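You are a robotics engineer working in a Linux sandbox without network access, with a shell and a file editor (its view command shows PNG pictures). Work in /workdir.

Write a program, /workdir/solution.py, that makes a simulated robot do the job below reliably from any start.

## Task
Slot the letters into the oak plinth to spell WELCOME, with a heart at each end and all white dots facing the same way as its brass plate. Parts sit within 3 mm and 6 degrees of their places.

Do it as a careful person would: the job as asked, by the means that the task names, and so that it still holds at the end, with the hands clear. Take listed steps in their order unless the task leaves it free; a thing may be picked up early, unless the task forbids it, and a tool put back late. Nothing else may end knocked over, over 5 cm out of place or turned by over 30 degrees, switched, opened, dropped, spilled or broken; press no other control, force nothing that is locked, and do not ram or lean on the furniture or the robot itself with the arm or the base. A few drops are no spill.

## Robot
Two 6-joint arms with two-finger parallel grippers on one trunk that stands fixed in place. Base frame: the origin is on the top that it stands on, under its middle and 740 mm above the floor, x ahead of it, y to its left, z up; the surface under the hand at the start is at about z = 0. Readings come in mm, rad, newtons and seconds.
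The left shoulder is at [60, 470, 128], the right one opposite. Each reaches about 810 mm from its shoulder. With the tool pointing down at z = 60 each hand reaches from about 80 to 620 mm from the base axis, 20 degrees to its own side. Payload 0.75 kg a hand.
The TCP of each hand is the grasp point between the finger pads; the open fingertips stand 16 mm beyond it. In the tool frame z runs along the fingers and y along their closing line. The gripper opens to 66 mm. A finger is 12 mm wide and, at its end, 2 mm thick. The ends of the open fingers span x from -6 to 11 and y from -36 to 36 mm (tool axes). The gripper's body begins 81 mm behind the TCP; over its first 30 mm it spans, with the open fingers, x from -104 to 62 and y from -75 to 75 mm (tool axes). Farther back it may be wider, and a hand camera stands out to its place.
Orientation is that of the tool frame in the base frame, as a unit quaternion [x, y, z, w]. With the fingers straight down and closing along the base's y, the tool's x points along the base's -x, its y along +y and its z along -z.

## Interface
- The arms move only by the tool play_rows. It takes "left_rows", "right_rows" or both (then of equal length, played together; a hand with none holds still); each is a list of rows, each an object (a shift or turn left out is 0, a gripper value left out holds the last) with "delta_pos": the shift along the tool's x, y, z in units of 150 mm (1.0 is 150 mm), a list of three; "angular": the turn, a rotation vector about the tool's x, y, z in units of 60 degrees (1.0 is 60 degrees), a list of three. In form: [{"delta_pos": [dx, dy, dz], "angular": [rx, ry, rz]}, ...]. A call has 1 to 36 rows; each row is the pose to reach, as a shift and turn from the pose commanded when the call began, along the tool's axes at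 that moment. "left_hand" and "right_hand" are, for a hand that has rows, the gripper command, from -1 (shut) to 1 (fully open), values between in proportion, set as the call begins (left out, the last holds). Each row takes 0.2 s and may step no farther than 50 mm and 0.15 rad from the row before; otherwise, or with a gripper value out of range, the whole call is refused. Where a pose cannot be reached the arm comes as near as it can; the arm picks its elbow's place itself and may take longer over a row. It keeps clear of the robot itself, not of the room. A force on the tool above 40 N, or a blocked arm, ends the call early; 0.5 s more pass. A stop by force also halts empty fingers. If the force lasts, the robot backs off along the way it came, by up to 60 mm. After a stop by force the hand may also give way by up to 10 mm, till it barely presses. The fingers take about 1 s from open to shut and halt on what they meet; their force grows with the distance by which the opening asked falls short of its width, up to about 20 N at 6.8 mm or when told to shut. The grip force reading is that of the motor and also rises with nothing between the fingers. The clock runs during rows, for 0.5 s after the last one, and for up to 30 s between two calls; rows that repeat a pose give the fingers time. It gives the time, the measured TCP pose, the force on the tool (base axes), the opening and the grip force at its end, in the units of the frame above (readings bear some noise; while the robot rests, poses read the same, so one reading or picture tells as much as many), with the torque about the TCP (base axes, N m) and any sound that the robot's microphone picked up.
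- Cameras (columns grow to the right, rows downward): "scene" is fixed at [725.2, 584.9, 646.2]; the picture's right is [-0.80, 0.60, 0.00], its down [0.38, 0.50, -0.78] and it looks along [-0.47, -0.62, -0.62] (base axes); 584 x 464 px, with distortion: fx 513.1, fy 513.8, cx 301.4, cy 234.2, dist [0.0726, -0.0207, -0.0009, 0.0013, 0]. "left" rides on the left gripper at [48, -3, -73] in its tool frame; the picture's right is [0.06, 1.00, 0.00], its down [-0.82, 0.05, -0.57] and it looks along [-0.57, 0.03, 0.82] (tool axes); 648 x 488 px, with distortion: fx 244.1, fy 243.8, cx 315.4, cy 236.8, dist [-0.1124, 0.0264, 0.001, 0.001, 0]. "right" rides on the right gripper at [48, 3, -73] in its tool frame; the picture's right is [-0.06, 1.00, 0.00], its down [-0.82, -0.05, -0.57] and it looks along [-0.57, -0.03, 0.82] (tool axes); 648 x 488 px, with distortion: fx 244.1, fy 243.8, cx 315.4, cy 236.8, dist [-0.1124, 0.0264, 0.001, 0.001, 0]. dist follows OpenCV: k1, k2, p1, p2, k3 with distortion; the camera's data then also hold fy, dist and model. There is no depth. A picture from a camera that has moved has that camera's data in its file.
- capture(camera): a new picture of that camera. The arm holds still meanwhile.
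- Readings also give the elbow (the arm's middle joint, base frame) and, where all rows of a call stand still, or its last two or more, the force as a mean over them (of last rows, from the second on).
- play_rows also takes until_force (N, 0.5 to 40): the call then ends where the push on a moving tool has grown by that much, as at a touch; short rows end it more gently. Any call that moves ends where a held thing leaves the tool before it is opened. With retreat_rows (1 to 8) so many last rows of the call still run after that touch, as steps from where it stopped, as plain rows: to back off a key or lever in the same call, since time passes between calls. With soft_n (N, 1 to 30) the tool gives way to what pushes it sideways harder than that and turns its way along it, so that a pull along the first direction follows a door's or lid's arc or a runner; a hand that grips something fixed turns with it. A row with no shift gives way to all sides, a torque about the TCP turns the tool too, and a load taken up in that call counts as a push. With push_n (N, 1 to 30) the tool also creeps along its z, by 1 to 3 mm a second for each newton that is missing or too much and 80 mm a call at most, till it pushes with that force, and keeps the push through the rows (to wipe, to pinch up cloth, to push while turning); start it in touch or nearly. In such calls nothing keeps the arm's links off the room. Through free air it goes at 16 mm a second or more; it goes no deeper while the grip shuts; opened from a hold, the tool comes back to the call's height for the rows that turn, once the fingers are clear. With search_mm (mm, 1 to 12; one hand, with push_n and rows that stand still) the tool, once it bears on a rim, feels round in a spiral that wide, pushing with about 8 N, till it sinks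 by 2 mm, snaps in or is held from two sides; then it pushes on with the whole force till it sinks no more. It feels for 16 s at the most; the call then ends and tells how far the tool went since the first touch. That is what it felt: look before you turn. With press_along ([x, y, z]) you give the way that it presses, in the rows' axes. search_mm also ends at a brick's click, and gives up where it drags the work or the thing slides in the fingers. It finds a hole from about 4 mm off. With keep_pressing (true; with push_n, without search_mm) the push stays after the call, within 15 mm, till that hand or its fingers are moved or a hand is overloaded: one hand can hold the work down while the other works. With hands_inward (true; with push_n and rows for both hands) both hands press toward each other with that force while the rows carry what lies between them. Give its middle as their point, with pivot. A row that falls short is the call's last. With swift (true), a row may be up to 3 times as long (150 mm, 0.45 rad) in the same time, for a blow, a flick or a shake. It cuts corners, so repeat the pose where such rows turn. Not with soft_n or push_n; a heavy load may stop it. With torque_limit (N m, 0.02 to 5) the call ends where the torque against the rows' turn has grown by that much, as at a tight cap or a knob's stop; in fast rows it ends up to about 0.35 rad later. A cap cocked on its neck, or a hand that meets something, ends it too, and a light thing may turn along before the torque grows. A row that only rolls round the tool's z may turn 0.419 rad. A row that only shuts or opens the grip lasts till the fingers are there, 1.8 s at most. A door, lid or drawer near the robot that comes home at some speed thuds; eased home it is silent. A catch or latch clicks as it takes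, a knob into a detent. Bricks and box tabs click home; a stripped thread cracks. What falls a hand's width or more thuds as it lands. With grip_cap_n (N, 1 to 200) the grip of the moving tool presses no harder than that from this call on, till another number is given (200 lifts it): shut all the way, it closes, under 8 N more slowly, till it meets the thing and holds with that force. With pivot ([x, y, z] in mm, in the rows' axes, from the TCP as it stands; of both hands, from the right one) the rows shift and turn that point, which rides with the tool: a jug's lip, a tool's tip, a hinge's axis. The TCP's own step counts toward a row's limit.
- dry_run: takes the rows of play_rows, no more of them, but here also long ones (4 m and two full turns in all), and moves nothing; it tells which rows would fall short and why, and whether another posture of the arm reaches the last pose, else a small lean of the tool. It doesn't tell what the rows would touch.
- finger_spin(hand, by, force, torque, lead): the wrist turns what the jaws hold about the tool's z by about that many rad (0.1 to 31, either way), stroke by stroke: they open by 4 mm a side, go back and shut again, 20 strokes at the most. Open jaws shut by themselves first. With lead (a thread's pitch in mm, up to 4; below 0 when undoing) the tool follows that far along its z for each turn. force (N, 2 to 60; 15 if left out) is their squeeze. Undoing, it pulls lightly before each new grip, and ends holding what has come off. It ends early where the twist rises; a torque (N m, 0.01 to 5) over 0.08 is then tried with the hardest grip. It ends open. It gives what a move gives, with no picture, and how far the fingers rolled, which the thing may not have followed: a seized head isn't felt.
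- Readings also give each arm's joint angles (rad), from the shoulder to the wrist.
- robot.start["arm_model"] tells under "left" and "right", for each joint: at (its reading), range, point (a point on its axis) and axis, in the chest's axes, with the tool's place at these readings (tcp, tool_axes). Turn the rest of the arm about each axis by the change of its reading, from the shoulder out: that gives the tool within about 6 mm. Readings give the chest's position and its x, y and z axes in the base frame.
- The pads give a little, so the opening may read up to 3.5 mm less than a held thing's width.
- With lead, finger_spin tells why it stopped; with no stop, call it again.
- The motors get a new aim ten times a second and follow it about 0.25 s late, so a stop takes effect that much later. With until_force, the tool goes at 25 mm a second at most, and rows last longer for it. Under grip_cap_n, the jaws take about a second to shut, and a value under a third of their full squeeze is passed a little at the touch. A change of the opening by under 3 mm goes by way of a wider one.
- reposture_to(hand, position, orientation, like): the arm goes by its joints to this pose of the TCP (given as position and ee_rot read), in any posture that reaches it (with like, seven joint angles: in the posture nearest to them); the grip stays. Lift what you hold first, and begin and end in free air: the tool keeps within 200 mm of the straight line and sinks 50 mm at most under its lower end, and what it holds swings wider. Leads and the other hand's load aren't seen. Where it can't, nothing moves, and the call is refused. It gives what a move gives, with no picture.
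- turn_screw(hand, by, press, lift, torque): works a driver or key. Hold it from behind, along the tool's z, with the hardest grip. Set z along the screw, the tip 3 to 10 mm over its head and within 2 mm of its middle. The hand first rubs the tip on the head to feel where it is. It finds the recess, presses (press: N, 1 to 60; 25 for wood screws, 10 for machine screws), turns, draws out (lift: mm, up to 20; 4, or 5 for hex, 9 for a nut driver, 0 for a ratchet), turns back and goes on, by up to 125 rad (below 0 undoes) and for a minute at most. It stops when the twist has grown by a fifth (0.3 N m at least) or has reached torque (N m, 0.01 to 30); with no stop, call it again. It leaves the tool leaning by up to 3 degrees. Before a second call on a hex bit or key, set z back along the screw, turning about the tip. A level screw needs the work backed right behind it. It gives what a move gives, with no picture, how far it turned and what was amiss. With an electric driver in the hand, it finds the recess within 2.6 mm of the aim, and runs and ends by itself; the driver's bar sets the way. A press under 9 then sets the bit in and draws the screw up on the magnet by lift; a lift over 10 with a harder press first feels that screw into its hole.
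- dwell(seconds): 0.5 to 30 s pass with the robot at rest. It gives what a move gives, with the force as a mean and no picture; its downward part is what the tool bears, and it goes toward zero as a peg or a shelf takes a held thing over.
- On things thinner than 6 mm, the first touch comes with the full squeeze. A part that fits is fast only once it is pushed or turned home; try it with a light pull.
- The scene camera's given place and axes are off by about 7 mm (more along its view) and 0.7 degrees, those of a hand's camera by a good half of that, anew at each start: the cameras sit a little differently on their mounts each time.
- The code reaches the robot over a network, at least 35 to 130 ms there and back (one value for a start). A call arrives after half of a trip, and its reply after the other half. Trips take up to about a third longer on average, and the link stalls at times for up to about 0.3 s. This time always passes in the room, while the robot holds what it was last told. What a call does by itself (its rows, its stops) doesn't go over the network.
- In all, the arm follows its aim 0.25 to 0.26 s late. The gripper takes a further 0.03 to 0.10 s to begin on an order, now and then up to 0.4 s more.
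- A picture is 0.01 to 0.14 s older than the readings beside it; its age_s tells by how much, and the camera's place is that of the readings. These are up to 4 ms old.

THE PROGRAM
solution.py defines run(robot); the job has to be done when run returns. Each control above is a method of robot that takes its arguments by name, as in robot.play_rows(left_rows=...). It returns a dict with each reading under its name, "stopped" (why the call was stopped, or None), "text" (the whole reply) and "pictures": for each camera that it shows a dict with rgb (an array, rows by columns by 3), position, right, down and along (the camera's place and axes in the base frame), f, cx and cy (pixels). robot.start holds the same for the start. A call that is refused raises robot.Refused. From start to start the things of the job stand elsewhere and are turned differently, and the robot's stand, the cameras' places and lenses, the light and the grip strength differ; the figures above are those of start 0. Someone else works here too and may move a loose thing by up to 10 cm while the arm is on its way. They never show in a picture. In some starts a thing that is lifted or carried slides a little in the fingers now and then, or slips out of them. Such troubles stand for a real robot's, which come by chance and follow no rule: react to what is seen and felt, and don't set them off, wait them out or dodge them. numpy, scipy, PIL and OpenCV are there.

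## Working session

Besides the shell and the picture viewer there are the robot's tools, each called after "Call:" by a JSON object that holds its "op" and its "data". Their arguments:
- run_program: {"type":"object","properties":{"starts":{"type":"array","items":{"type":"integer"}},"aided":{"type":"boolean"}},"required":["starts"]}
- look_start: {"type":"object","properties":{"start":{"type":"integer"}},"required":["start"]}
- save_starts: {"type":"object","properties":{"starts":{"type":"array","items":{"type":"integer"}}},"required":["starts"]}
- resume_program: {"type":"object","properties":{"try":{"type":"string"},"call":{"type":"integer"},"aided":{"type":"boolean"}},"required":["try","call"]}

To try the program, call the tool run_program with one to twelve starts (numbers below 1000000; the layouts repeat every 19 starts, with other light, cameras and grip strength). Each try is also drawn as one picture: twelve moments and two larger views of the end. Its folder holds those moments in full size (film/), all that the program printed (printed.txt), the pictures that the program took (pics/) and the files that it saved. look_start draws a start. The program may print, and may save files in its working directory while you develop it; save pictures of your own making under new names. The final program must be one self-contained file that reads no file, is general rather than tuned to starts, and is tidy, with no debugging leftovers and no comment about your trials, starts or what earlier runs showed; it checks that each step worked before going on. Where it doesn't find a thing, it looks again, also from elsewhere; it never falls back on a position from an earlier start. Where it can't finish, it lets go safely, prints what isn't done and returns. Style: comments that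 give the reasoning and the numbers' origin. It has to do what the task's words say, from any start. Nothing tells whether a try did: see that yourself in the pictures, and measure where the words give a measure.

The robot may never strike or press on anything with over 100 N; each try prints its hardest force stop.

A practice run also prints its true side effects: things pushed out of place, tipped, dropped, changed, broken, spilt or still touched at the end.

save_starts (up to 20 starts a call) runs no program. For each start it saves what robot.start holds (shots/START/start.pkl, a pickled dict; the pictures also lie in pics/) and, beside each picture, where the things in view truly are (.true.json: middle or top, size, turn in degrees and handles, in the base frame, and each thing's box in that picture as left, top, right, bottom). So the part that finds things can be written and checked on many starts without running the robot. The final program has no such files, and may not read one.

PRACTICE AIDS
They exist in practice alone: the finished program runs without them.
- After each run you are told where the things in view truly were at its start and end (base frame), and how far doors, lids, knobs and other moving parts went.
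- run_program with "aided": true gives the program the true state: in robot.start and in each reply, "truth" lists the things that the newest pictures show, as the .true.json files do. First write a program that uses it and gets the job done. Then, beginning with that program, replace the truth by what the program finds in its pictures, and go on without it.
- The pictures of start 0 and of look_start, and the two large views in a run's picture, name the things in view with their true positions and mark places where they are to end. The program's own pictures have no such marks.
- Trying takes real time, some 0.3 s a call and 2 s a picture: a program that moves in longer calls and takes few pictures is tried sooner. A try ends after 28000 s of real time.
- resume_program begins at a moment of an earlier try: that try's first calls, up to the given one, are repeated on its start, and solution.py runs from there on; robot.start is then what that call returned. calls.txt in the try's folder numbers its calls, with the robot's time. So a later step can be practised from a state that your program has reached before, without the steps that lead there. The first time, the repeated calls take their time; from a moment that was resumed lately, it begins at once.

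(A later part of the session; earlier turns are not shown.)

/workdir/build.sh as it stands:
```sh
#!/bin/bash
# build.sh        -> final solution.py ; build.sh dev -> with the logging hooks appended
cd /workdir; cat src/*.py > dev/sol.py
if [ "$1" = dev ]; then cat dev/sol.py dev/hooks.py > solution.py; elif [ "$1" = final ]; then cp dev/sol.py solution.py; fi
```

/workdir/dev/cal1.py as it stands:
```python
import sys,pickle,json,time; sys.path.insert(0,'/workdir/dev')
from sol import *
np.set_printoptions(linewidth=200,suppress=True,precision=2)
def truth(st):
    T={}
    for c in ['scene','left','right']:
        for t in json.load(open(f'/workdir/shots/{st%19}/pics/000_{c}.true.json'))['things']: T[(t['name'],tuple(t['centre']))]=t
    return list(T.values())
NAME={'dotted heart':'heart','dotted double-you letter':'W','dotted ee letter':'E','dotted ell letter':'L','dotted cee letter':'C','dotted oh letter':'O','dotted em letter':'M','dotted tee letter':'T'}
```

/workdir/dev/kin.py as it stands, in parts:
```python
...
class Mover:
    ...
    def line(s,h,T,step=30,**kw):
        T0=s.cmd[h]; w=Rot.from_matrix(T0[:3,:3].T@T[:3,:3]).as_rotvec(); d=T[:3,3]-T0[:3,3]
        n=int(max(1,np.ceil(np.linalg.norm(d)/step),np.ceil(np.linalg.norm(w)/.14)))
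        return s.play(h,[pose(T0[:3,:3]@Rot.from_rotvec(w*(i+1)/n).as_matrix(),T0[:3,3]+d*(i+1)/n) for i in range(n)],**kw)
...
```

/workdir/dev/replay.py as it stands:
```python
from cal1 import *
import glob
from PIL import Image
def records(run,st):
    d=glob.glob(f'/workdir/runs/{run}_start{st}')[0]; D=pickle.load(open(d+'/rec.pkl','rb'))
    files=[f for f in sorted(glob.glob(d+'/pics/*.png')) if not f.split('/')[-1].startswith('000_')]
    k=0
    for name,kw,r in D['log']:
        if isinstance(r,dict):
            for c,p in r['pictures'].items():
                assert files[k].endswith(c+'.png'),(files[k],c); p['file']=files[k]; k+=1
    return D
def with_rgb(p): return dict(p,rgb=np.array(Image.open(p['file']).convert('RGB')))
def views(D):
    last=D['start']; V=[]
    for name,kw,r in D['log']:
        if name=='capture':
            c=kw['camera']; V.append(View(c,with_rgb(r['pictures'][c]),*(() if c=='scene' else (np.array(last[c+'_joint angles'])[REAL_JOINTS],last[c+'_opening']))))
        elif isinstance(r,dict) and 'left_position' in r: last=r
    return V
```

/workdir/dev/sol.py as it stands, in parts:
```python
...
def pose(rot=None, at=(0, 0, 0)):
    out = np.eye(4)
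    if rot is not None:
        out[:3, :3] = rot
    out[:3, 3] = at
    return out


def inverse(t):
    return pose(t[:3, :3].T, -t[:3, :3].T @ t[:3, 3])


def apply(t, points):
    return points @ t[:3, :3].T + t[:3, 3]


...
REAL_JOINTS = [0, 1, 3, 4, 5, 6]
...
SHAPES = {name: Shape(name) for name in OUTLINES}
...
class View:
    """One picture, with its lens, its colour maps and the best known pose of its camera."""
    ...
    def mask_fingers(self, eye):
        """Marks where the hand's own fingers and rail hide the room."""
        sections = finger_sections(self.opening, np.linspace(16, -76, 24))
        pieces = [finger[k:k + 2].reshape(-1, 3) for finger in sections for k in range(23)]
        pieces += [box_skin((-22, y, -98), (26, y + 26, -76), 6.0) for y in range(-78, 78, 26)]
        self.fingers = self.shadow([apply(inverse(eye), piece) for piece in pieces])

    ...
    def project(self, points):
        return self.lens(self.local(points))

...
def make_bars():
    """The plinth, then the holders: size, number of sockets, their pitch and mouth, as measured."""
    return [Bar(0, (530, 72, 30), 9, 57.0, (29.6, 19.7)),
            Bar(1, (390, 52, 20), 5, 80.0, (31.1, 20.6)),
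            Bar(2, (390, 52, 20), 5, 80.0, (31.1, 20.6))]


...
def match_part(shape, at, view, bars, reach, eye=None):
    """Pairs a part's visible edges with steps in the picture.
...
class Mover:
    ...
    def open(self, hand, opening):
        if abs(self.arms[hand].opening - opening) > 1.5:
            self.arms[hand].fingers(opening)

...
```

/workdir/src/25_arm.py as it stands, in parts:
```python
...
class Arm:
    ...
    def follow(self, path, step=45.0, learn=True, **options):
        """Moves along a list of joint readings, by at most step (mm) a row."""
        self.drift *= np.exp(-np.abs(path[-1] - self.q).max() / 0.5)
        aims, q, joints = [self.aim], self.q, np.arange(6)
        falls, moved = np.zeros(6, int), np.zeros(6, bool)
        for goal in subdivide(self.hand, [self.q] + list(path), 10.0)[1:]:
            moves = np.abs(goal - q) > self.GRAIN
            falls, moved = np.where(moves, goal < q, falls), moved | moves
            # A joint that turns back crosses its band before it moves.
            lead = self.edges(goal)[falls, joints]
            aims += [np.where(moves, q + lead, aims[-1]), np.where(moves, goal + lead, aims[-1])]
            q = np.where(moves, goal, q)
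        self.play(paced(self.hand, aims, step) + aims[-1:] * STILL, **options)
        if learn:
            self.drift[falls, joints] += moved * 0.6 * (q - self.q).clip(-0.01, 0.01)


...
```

```bash
cd /workdir && cat > dev/t5.py <<'E'
import pickle,glob,numpy as np,sys
np.set_printoptions(precision=1,suppress=True,linewidth=200)
L=[r for f in glob.glob(f'runs/{sys.argv[1]}_*/L.pkl') for r in pickle.load(open(f,'rb'))]
for s in sorted({r[0] for r in L}):
    for tag in ('down','fix1','fix2','in','still'):
        E=np.array([r[2] for r in L if r[0]==s and r[1]==tag])*[1,1,1,57,57,57]
        if len(E): print(s,tag,len(E),'mean',E.mean(0),'rms',np.sqrt((E**2).mean(0)),'max',np.abs(E).max(0))
    print('   dq of still', np.sqrt(np.mean([((b[4]-a[4])*1000)**2 for a,b in zip(L,L[1:]) if b[1]=='still' and b[0]==s],0)))
E
python3 dev/t5.py 012
```

```text
0 down 18 mean [-0.3 -0.3 -0.7 -0.1  0.   0.1] rms [0.9 0.7 1.6 0.2 0.2 0.2] max [2.1 1.3 5.3 0.4 0.3 0.4]
0 fix1 18 mean [-0.2 -0.3 -1.1 -0.   0.1  0.1] rms [0.8 0.7 1.4 0.1 0.2 0.2] max [2.  1.6 2.7 0.2 0.5 0.3]
0 fix2 18 mean [ 0.   0.3  0.6 -0.  -0.1  0.1] rms [0.5 0.8 1.3 0.1 0.2 0.1] max [0.9 2.  2.6 0.3 0.5 0.3]
0 in 18 mean [-0.1  0.1  0.6  0.  -0.  -0.1] rms [0.6 0.9 1.3 0.2 0.2 0.1] max [1.6 1.6 4.1 0.4 0.3 0.3]
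0 still 18 mean [-0.2 -0.   0.3  0.   0.  -0.1] rms [0.8 0.8 1.1 0.2 0.2 0.1] max [1.8 1.4 2.8 0.4 0.3 0.3]
   dq of still [0.  0.  1.6 0.2 0.9 0. ]
1 down 18 mean [-0.2 -0.3 -0.2 -0.1  0.1  0. ] rms [0.7 0.7 1.1 0.2 0.2 0.2] max [1.1 1.5 2.7 0.4 0.3 0.4]
1 fix1 18 mean [-0.2 -0.1 -0.7 -0.   0.1  0. ] rms [0.6 0.8 1.4 0.2 0.2 0.2] max [1.3 2.4 2.7 0.3 0.3 0.5]
1 fix2 18 mean [ 0.4  0.2  0.3  0.  -0.1 -0. ] rms [0.8 0.8 1.1 0.1 0.2 0.2] max [1.9 1.7 2.7 0.3 0.4 0.5]
1 in 18 mean [-0.   0.3  0.3 -0.  -0.1  0. ] rms [0.5 0.8 1.5 0.2 0.2 0.2] max [1.  2.1 4.2 0.5 0.3 0.3]
1 still 18 mean [-0.2  0.2 -0.1 -0.  -0.1 -0. ] rms [0.5 0.8 1.5 0.2 0.2 0.2] max [0.9 2.  4.6 0.5 0.4 0.3]
   dq of still [0.5 1.2 1.2 0.5 0.6 0.2]
3 down 18 mean [-0.5  0.2 -0.2 -0.1  0.1  0.1] rms [1.  0.9 0.8 0.2 0.2 0.2] max [2.1 1.5 1.5 0.3 0.3 0.5]
3 fix1 18 mean [ 0.2 -0.6 -1.  -0.1  0.   0. ] rms [0.8 1.  1.3 0.1 0.2 0.2] max [1.7 2.  3.  0.3 0.3 0.5]
3 fix2 18 mean [-0.1  0.1  0.  -0.  -0.   0. ] rms [1.  0.7 1.1 0.2 0.2 0.2] max [2.9 1.2 2.3 0.5 0.5 0.4]
3 in 18 mean [-0.2  0.1  0.4  0.   0.1 -0. ] rms [0.8 0.7 1.2 0.1 0.1 0.1] max [1.3 1.3 3.1 0.3 0.3 0.2]
3 still 18 mean [-0.3 -0.  -0.1 -0.   0.1 -0. ] rms [0.8 0.6 0.9 0.1 0.2 0.1] max [1.3 1.2 2.1 0.2 0.3 0.2]
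   dq of still [0.5 0.7 1.4 0.  0.8 0.2]
```

```bash
cd /workdir && sed -i 's/ + aims\[-1:\] \* STILL//; /^STILL = 0$/d' src/25_arm.py && ./build.sh && cd dev && cat > notes.py <<'E'
from replay import *
def load(run,st):
    D=records(run,st); last=D['start']; caps={}
    for i,(name,kw,r) in enumerate(D['log']):
        if name=='capture': caps[i+1]=(kw['camera'],r,last)
        elif isinstance(r,dict) and 'left_position' in r: last=r
    D['caps']=caps; return D
def view_of(D,n):
    c,r,last=D['caps'][n['call']]
    v=View(c,with_rgb(r['pictures'][c]),*(() if c=='scene' else (np.array(last[c+'_joint angles'])[REAL_JOINTS],last[c+'_opening'])))
    v.pose=n['pose']
    if c!='scene': v.mask_fingers(n['eye'])
    bars=make_bars()[:len(n['bars'])]
    for b,p in zip(bars,n['bars']): b.pose=p
    return v,bars,r.get('truth')
def overlay(v,bars,items,eye=None,size=400,half=None):
    """items: (shape,at,colour)"""
    px=v.project(apply(items[0][1],items[0][0].hull_points)); c=((px.max(0)+px.min(0))/2); h=half or (px.max(0)-px.min(0)).max()*.62+4
    s=size/2/h; M=np.array([[s,0,size/2-s*c[0]],[0,s,size/2-s*c[1]]]); im=cv2.warpAffine(v.rgb[...,::-1].copy(),M,(size,size),flags=cv2.INTER_CUBIC)
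    for S,at,col in items:
        idx,found,nor,off,rim,n=match_part(S,at,v,bars,3,eye)
        for p,f,r in zip(v.project(apply(at,S.edge_at[idx])),found,rim):
            a=tuple((p*s+M[:,2]).round().astype(int)); b=tuple((f*s+M[:,2]).round().astype(int))
            cv2.line(im,a,b,(0,255,255),1); cv2.circle(im,a,2 if r else 1,col,-1)
    return im
def sheet(ims,cols,path):
    ims=ims+[ims[0]*0]*(-len(ims)%cols); cv2.imwrite(path,np.vstack([np.hstack(ims[i:i+cols]) for i in range(0,len(ims),cols)]))
if __name__=='__main__':
    D=load(sys.argv[1],int(sys.argv[2])); ims=[]
    for n in D['notes']:
        if n['kind']=='look' and n['hold'] and n['call'] in map(int,sys.argv[3:]):
            v,bars,_=view_of(D,n); S=SHAPES[n['hold'][0]]; at=v.pose@inverse(n['eye'])@inverse(n['hold'][1])
            ims.append(overlay(v,bars,[(S,at,(0,0,255))],n['eye']))
    sheet(ims,3,'../v/hold.png')
E
python3 notes.py 011 13 61 81 103 125 154 179; grep -n "hold" ../runs/011_start13/log.txt | cut -c1-130 | tail -12
```

```text
73:[125]   hold [-2.1  0.1 -2.8  0.   3.6 -0.1] 0.86 open 17.1 TRUTH d [0.5 1.1 1. ] dyaw -0.1 tilt 3 (est 3.0)
75:[128]   hold [-0.2 -0.  -0.5 -0.   0.2  0.1] 0.74 open 17.1 TRUTH d [ 0.   1.5 -0.1] dyaw 0.1 tilt 1 (est 1.1)
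94:[154]   hold [-0.4 -0.1  0.8  0.  -0.1  0.2] 0.7 open 16.8 TRUTH d [-0.7  1.   1.2] dyaw 0.3 tilt 0 (est 0.7)
96:[157]   hold [ 0.1 -0.1 -0.1 -0.1 -0.2  0.2] 0.73 open 16.8 TRUTH d [-0.8  1.5  1.5] dyaw 0.1 tilt 0 (est 0.2)
112:[179]   hold [ 0.4  0.1 -2.4 -0.1 -0.2  0.1] 0.66 open 16.8 TRUTH d [-0.1  1.2  1.9] dyaw -0.2 tilt 1 (est 0.5)
114:[182]   hold [-0.1  0.1 -0.1  0.1  0.2 -0.2] 0.71 open 16.8 TRUTH d [-0.1  1.6  1.6] dyaw 0.3 tilt 1 (est 0.6)
128:[201]   hold [-0.2 -0.3  0.9 -0.2  0.1 -0.3] 0.85 open 17.1 TRUTH d [-1.2  1.5  1.9] dyaw -0.1 tilt 1 (est 0.5)
130:[204]   hold [ 0.   0.  -0.1  0.  -0.  -0. ] 0.87 open 17.1 TRUTH d [-0.7  1.3  1.5] dyaw -0.4 tilt 0 (est 0.1)
143:[220]   hold [ 0.7 -0.3  0.4 -0.8  3.   0.6] 0.13 open 16.8 TRUTH d [-1.6 -1.1 17. ] dyaw 0.7 tilt 12 (est 3.9)
145:[223]   hold [-0.5 -0.9 -1.8 -1.   2.3 -1.2] 0.24 open 16.8 TRUTH d [-1.2 -1.3 14.6] dyaw -0.5 tilt 8 (est 1.9)
160:[242]   hold [-0.4  0.1  0.2 -0.   0.3 -0.1] 0.75 open 16.8 TRUTH d [-1.1  0.8  1.5] dyaw 0.2 tilt 2 (est 1.2)
162:[245]   hold [ 0.2  0.1 -0.1  0.1 -0.1  0.2] 0.72 open 16.8 TRUTH d [-0.4  0.5  2.1] dyaw 0.2 tilt 0 (est 0.1)
```

View /workdir/v/hold.png

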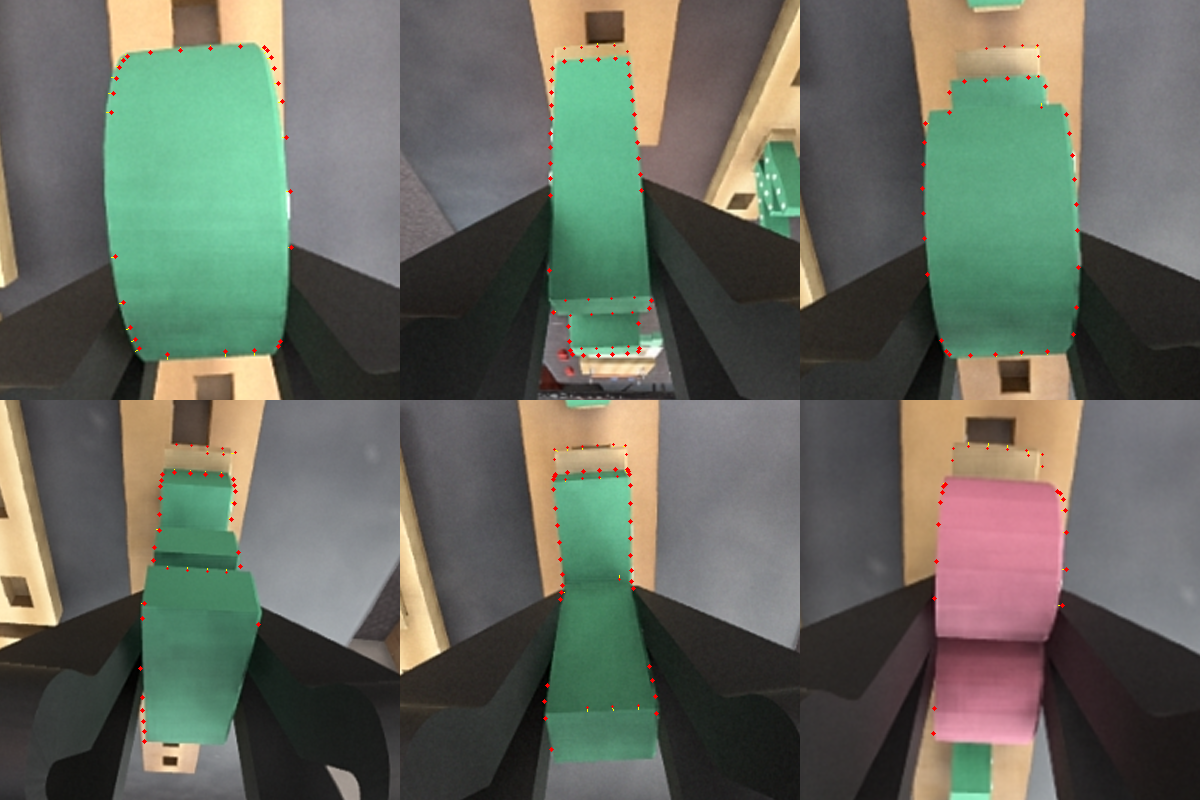

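```bash
cd /workdir/dev && cat > t6.py <<'E'
from notes import *
D=load('011',13); ims=[]; N=D['notes']
for n,m in zip(N,N[1:]):
    if n['kind']=='look' and n['hold'] and n['call'] in (64,84,106,128,220,223):
        v,bars,_=view_of(D,n); S=SHAPES[n['hold'][0]]; at=v.pose@inverse(n['eye'])@inverse(n['hold'][1])
        s,_,_=view_of(D,m); ims.append(overlay(s,bars,[(S,at,(0,0,255))],None,300,45))
        if n['call']>200: ims.append(overlay(v,bars,[(S,at,(0,0,255))],n['eye'],300))
sheet(ims,4,'../v/hold.png')
E
python3 t6.py; sed -n 131,150p ../runs/011_start13/log.txt | cut -c1-170
```

```text
[206]     glide miss [-0.2 -0.6  0.2] ang 0.1 z 83.6 F [1.  0.9 3.1]
[207]     glide miss [0.3 0.2 0.8] ang 0.1 z 67.7 F [2.4 0.1 5.7]
[210]   look right [(82, 82), (54, 54), (0, 0)] slack [-0.   0.   0.2 -0.   0.   0. ]
[210]   locate E [-0.3 -0.1  0.3 -0.2 -0.4  0. ] share 0.97 TRUTH d [-0.5  1.  -0.2] dyaw 0.2 tilt 0 (est 0.4)
[210] PICK W->1 right A pad [-13.   0.  35.] x [0.7 0.  0.7] lean 45>45 cost 4.3 SEAT
[212]   look right [(0, 0), (0, 0), (135, 135)] slack [ 0.1  0.   0.2 -0.   0.  -0.1]
[212]   locate W [-0.7  0.4 -0.  -0.1 -0.1 -0.6] share 1.00 TRUTH d [ 0.5  1.8 -0.1] dyaw -0.3 tilt 0 (est 0.4)
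[214]     glide miss [-0.1 -2.8 -1.9] ang 0.6 z 43.9 F [ -5.9 -10.2   0.4]
[215]     glide miss [ 0.9 -0.1 -0.6] ang 0.1 z 45.2 F [-5.7 -9.8  0.5]
[217]     glide miss [ -1.7  -0.3 -12.5] ang 1.1 z 63.7 F [-0.1 -1.1 -4.2]
[217]   held 17.4 0.7 off plan [0.8 0.  0.3 0.  0.3 0. ]
[220]   look right [(33, 33), (50, 50), (76, 76)] slack [-0.1 -0.   0.  -0.  -0.   0.1]
[220]   hold [ 0.7 -0.3  0.4 -0.8  3.   0.6] 0.13 open 16.8 TRUTH d [-1.6 -1.1 17. ] dyaw 0.7 tilt 12 (est 3.9)
[223]   look right [(70, 71), (56, 56), (38, 38)] slack [-0.3 -0.  -0.2 -0.  -0.1  0.1]
[223]   hold [-0.5 -0.9 -1.8 -1.   2.3 -1.2] 0.24 open 16.8 TRUTH d [-1.2 -1.3 14.6] dyaw -0.5 tilt 8 (est 1.9)
[225]     glide miss [0.5 1.1 0.1] ang 0.5 z 72.3 F [-4.2  0.7  1.9]
[226]     glide miss [ 0.6  1.  -0.1] ang 0.3 z 72.1 F [-5.5  0.4  1.8]
[227]     glide miss [0.6 1.  0.3] ang 0.3 z 72.5 F [ 5.   3.7 -5.1]
[228]     glide miss [-0.2  0.2  1.1] ang 0.1 z 73.3 F [10.1  3.8 -2.8]
[229]     glide miss [-0.1 -0.3 -0.9] ang 0.1 z 71.4 F [0.3 0.9 3.4]
```

View /workdir/v/hold.png

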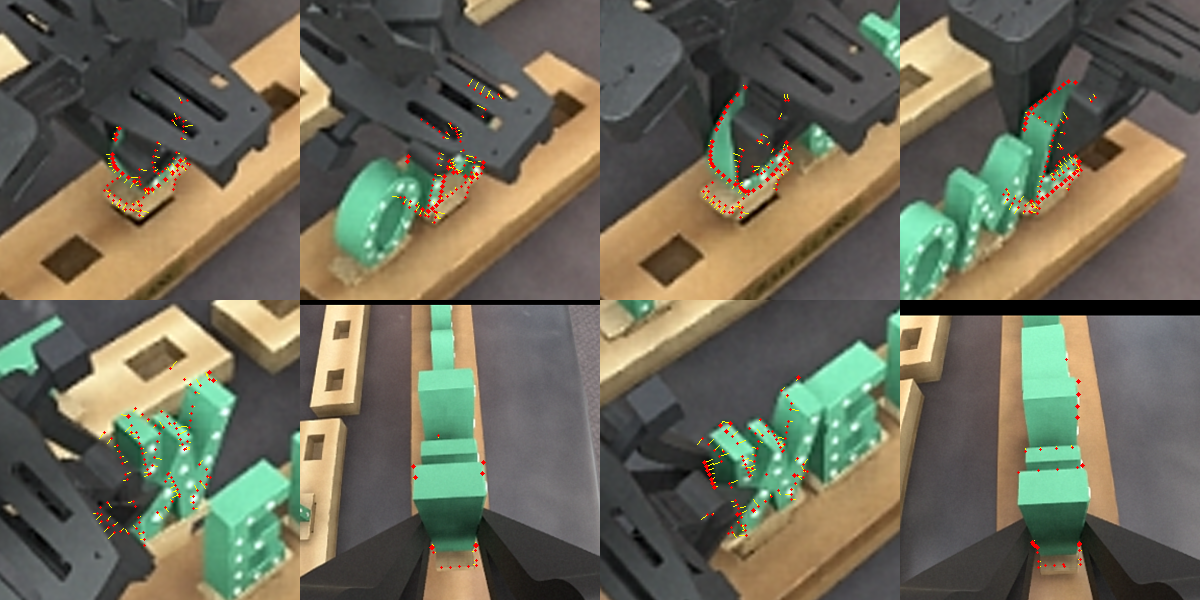

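```bash
cd /workdir && ls src dev && wc -l src/*.py && cat build.sh
```

```text
dev:
SCENE
__pycache__
aims.py
band.py
bun0.pkl
bun12.pkl
bun6.pkl
bundle0.py
cal1.py
cover.py
dots.py
fb.py
fc.py
fing.py
fit0.pkl
fit12.pkl
fit6.pkl
fp.py
fric.py
hooks.py
kerr.py
kin.py
layouts.py
mv.py
notes.py
rect.py
replay.py
shapefit.py
sol.py
t1.py
t2.py
t3.py
t4.py
t5.py
t6.py
tips.py
tp.py
tpall.sh
trace.py
vis0.py
x1.py
x2.py

src:
10_geometry.py
20_kinematics.py
25_arm.py
30_shapes.py
40_view.py
50_map.py
60_fit.py
65_parts.py
70_room.py
72_grasps.py
75_paths.py
80_plan.py
84_mover.py
86_scout.py
88_worker.py
   91 src/10_geometry.py
   74 src/20_kinematics.py
  119 src/25_arm.py
  206 src/30_shapes.py
  166 src/40_view.py
  317 src/50_map.py
   99 src/60_fit.py
  228 src/65_parts.py
   63 src/70_room.py
   77 src/72_grasps.py
   67 src/75_paths.py
  136 src/80_plan.py
   78 src/84_mover.py
  148 src/86_scout.py
  134 src/88_worker.py
 2003 total
#!/bin/bash
# build.sh        -> final solution.py ; build.sh dev -> with the logging hooks appended
cd /workdir; cat src/*.py > dev/sol.py
if [ "$1" = dev ]; then cat dev/sol.py dev/hooks.py > solution.py; elif [ "$1" = final ]; then cp dev/sol.py solution.py; fi
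```

```bash
cd /workdir && cat src/10_*.py src/20_*.py src/25_*.py
```

```text
import itertools
from collections import Counter, namedtuple

import cv2
import numpy as np
from scipy import ndimage
from scipy.spatial.transform import Rotation

# ---------------------------------------------------------------------------
# Rigid motions.  Lengths are in mm, angles in rad, poses are 4 x 4 matrices.
# ---------------------------------------------------------------------------

DEG = np.pi / 180
UP = np.array([0.0, 0.0, 1.0])


def rot_x(a):
    c, s = np.cos(a), np.sin(a)
    return np.array([[1.0, 0, 0], [0, c, -s], [0, s, c]])


def rot_y(a):
    c, s = np.cos(a), np.sin(a)
    return np.array([[c, 0, s], [0, 1.0, 0], [-s, 0, c]])


def rot_z(a):
    c, s = np.cos(a), np.sin(a)
    return np.array([[c, -s, 0], [s, c, 0], [0, 0, 1.0]])


def pose(rot=None, at=(0, 0, 0)):
    out = np.eye(4)
    if rot is not None:
        out[:3, :3] = rot
    out[:3, 3] = at
    return out


def inverse(t):
    return pose(t[:3, :3].T, -t[:3, :3].T @ t[:3, 3])


def apply(t, points):
    return points @ t[:3, :3].T + t[:3, 3]


def shifted(t, by):
    return pose(t[:3, :3], t[:3, 3] + by)


def from_twist(x):
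    """The pose of a shift x[:3] and a rotation vector x[3:]."""
    return pose(cv2.Rodrigues(np.array(x[3:], float))[0], x[:3])


def to_twist(t):
    return np.r_[t[:3, 3], Rotation.from_matrix(t[:3, :3]).as_rotvec()]


def gap(a, b):
    """Distance and angle between two poses."""
    cos = (np.sum(a[:3, :3] * b[:3, :3]) - 1) / 2
    return np.linalg.norm(a[:3, 3] - b[:3, 3]), np.arccos(np.clip(cos, -1, 1))


def between(a, b, share):
    return a @ from_twist(share * to_twist(inverse(a) @ b))


def adjoint(t):
    """Takes a small twist given in the frame t to the frame in which t is given."""
    rot = t[:3, :3]
    out = np.zeros((6, 6))
    out[:3, :3] = out[3:, 3:] = rot
    out[:3, 3:] = np.cross(t[:3, 3], rot.T).T
    return out


def unit(v):
    return v / np.maximum(np.linalg.norm(v, axis=-1, keepdims=True), 1e-9)


def heading(t):
    return np.arctan2(t[1, 0], t[0, 0])


def wrap(a):
    return (a + np.pi) % (2 * np.pi) - np.pi


# ---------------------------------------------------------------------------
# Arm kinematics.  The lengths and limits are those of robot.start["arm_model"];
# its third joint is a dummy and is left out.  The left arm mirrors the right.
# ---------------------------------------------------------------------------

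HANDS = ("right", "left")
MIRROR = {"right": 1.0, "left": -1.0}
SHOULDER = {"right": np.array([60.0, -470.0, 128.0]), "left": np.array([60.0, 470.0, 128.0])}
UPPER_ARM = np.array([59.55, 0.0, 300.0])
KINK = np.arctan2(UPPER_ARM[0], UPPER_ARM[2])
FOREARM = 300.0
WRIST_TO_TCP = 199.8
JOINT_LOW = np.array([-3.054, -1.815, 0.035, -3.054, -1.832, -3.054])
JOINT_HIGH = np.array([3.054, 1.221, 3.106, 3.054, 2.199, 3.054])
REAL_JOINTS = [0, 1, 3, 4, 5, 6]


def other(hand):
    return HANDS[hand == "right"]


def chain(hand, q):
    """The tool's pose, and a point on each joint's axis and that axis."""
    side, shoulder = MIRROR[hand], SHOULDER[hand]
    waist = rot_z(side * q[0])
    upper = waist @ rot_y(q[1])
    elbow = shoulder + upper @ UPPER_ARM
    fore = upper @ rot_y(q[2])
    wrist = elbow + FOREARM * fore[:, 2]
    rolled = fore @ rot_z(side * q[3])
    bent = rolled @ rot_y(q[4])
    tool = pose(bent @ rot_z(side * q[5]), wrist + WRIST_TO_TCP * bent[:, 2])
    points = np.array([shoulder, shoulder, elbow, wrist, wrist, wrist])
    axes = np.array([side * UP, waist[:, 1], waist[:, 1], side * fore[:, 2], rolled[:, 1], side * bent[:, 2]])
    return tool, points, axes


def forward(hand, q):
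    return chain(hand, q)[0]


def jacobian(hand, q):
    """The tool's pose, and its twist in its own axes for a turn of each joint."""
    tool, points, axes = chain(hand, q)
    rot = tool[:3, :3]
    return tool, np.c_[np.cross(axes, tool[:3, 3] - points) @ rot, axes @ rot].T


def backward(hand, tools):
    """Joint angles for one tool pose or an array of them, elbow up and wrist bent down; NaN where it is too far."""
    side = MIRROR[hand]
    x, y, z = np.moveaxis(tools[..., :3, 3] - WRIST_TO_TCP * tools[..., :3, 2] - SHOULDER[hand], -1, 0)
    upper = np.linalg.norm(UPPER_ARM)
    cos = (x * x + y * y + z * z - upper ** 2 - FOREARM ** 2) / (2 * upper * FOREARM)
    fold = np.arccos(np.where(np.abs(cos) < 1, cos, np.nan))
    waist = np.arctan2(y, x)
    lift = np.arctan2(np.hypot(x, y), z) - np.arctan2(FOREARM * np.sin(fold), upper + FOREARM * cos) - KINK
    pitch = lift + fold + KINK
    along = np.stack([np.cos(waist) * np.sin(pitch), np.sin(waist) * np.sin(pitch), np.cos(pitch)], -1)
    across = np.stack([-np.sin(waist), np.cos(waist), 0 * waist], -1)
    rest = np.stack([np.cross(across, along), across, along], -2) @ tools[..., :3, :3]
    return np.stack([side * waist, lift, fold + KINK, side * np.arctan2(rest[..., 1, 2], rest[..., 0, 2]),
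                     np.arccos(np.clip(rest[..., 2, 2], -1, 1)),
                     side * np.arctan2(rest[..., 2, 1], -rest[..., 2, 0])], -1)


def strain(q):
    """A cost that rises near a joint's limit and near a straight elbow or wrist; infinite at them."""
    spare = np.minimum(q - JOINT_LOW, JOINT_HIGH - q).min(-1)
    bend = np.minimum(q[..., 2] - KINK, q[..., 4])
    cost = (np.maximum(0.2 - spare, 0) / 0.15) ** 2 + (np.maximum(0.6 - bend, 0) / 0.3) ** 2
    return np.where((spare > 0.05) & (bend > 0.22), cost, np.inf)


# ---------------------------------------------------------------------------
# Moving an arm
# ---------------------------------------------------------------------------

class Setback(Exception):
    """A step didn't work; the job goes on from a fresh look."""


class Stopped(Setback):
    """A move ended early."""


class Arm:
    """Drives one arm to given joint readings.

    Friction lets each soft joint rest anywhere within a band round its aim, and the arm's weight
    shifts and widens that band.  So each joint is aimed beyond its goal by the edge of the band
    towards which it moves.
    """

    # Aim minus reading of a rising and of a falling joint (mrad), fitted to some hundred moves:
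    # a fixed part, and a part for each metre of the gripper's lever about the joint.
    EDGE = np.array([[3, 8.7, 8.5, 3.5, 3, 4], [-3, -4, -12.8, -3.5, -3, -3.5]]) / 1000
    EDGE_BY_LEVER = np.array([[0, -29, -23, -105, -85, 0], [0, -80, 0, -105, -85, 0]]) / 1000
    # The joints read in steps of 1.5 mrad.
    GRAIN = 0.0008

    def __init__(self, robot, hand):
        self.robot, self.hand = robot, hand
        # What the last moves have shown the edges to differ by.
        self.drift = np.zeros((2, 6))
        self.aim = None
        self.read(robot.start)

    def edges(self, q):
        tool, points, axes = chain(self.hand, q)
        levers = np.sum(np.cross(apply(tool, -110 * UP) - points, -UP) * axes, 1) / 1000
        return self.EDGE + self.EDGE_BY_LEVER * levers + self.drift

    def read(self, reply):
        self.q = np.array(reply[self.hand + "_joint angles"])[REAL_JOINTS]
        self.opening = reply[self.hand + "_opening"]
        self.grip = reply[self.hand + "_finger_force"]
        self.force = np.array(reply[self.hand + "_wrist_force"])

    def sync(self):
        """Rows count from the commanded pose, which no reading tells; a move by joints sets it."""
        self.aim = self.q + self.edges(self.q).mean(0)
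        tool = forward(self.hand, self.aim)
        self.read(self.robot.reposture_to(hand=self.hand, position=tool[:3, 3].tolist(),
                                          orientation=Rotation.from_matrix(tool[:3, :3]).as_quat().tolist(),
                                          like=np.insert(self.aim, 2, 0.0).tolist()))

    def rows(self, aims):
        here = inverse(forward(self.hand, self.aim))
        twists = [to_twist(here @ forward(self.hand, aim)) for aim in aims]
        return {self.hand + "_rows": [{"delta_pos": (t[:3] / 150).tolist(), "angular": (t[3:] / (60 * DEG)).tolist()}
                                      for t in twists]}

    def play(self, aims, **options):
        """Plays aims, in as many calls as it takes to keep each under 36 rows and half a turn."""
        while aims:
            here = forward(self.hand, self.aim)
            count = next((k for k, aim in enumerate(aims) if k == 36 or gap(here, forward(self.hand, aim))[1] > 2.9),
                         len(aims))
            reply = self.robot.play_rows(**self.rows(aims[:count]), **options)
            self.read(reply)
            self.aim, aims = aims[count - 1], aims[count:]
            # No joint's band reaches farther than 0.05 rad.
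            if reply["stopped"] or np.abs(self.aim - self.q).max() > 0.1:
                self.aim = self.q
                raise Stopped(reply["stopped"] or "the arm fell short")

    def fingers(self, opening):
        self.play([self.aim], **{self.hand + "_hand": 2 * opening / FULL_OPENING - 1})

    def follow(self, path, step=45.0, learn=True, **options):
        """Moves along a list of joint readings, by at most step (mm) a row."""
        self.drift *= np.exp(-np.abs(path[-1] - self.q).max() / 0.5)
        aims, q, joints = [self.aim], self.q, np.arange(6)
        falls, moved = np.zeros(6, int), np.zeros(6, bool)
        for goal in subdivide(self.hand, [self.q] + list(path), 10.0)[1:]:
            moves = np.abs(goal - q) > self.GRAIN
            falls, moved = np.where(moves, goal < q, falls), moved | moves
            # A joint that turns back crosses its band before it moves.
            lead = self.edges(goal)[falls, joints]
            aims += [np.where(moves, q + lead, aims[-1]), np.where(moves, goal + lead, aims[-1])]
            q = np.where(moves, goal, q)
        self.play(paced(self.hand, aims, step), **options)
        if learn:
            self.drift[falls, joints] += moved * 0.6 * (q - self.q).clip(-0.01, 0.01)


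def lengths(hand, path):
    """The steps of a joint path in mm.  A row may go 50 mm or 0.15 rad, so a rad counts as 330 mm."""
    tools = [forward(hand, q) for q in path]
    steps = np.array([gap(a, b) for a, b in zip(tools, tools[1:])]) * [1, 330]
    return np.maximum(steps.max(1), 200 * np.abs(np.diff(path, axis=0)).max(1))


def subdivide(hand, path, step):
    """Fills a joint path in with points about step (mm) apart."""
    out = [path[0]]
    for a, b in zip(path, path[1:]):
        count = int(lengths(hand, np.linspace(a, b, 5)).sum() / step) + 1
        out += list(np.linspace(a, b, count + 1)[1:])
    return out


def paced(hand, path, step):
    """Rows along a joint path.  They shorten to 2 mm at its end, as the arm stops wide of a long row."""
    along = np.r_[0, np.cumsum(lengths(hand, path) + 1e-9)]
    left = [0.0]
    while left[-1] < along[-1]:
        left.append(left[-1] + min(step, 2 + 0.45 * left[-1]))
    marks = along[-1] * (1 - np.array(left[-2::-1]) / left[-1])
    return list(np.array([np.interp(marks, along, joint) for joint in np.transpose(path)]).T)
```

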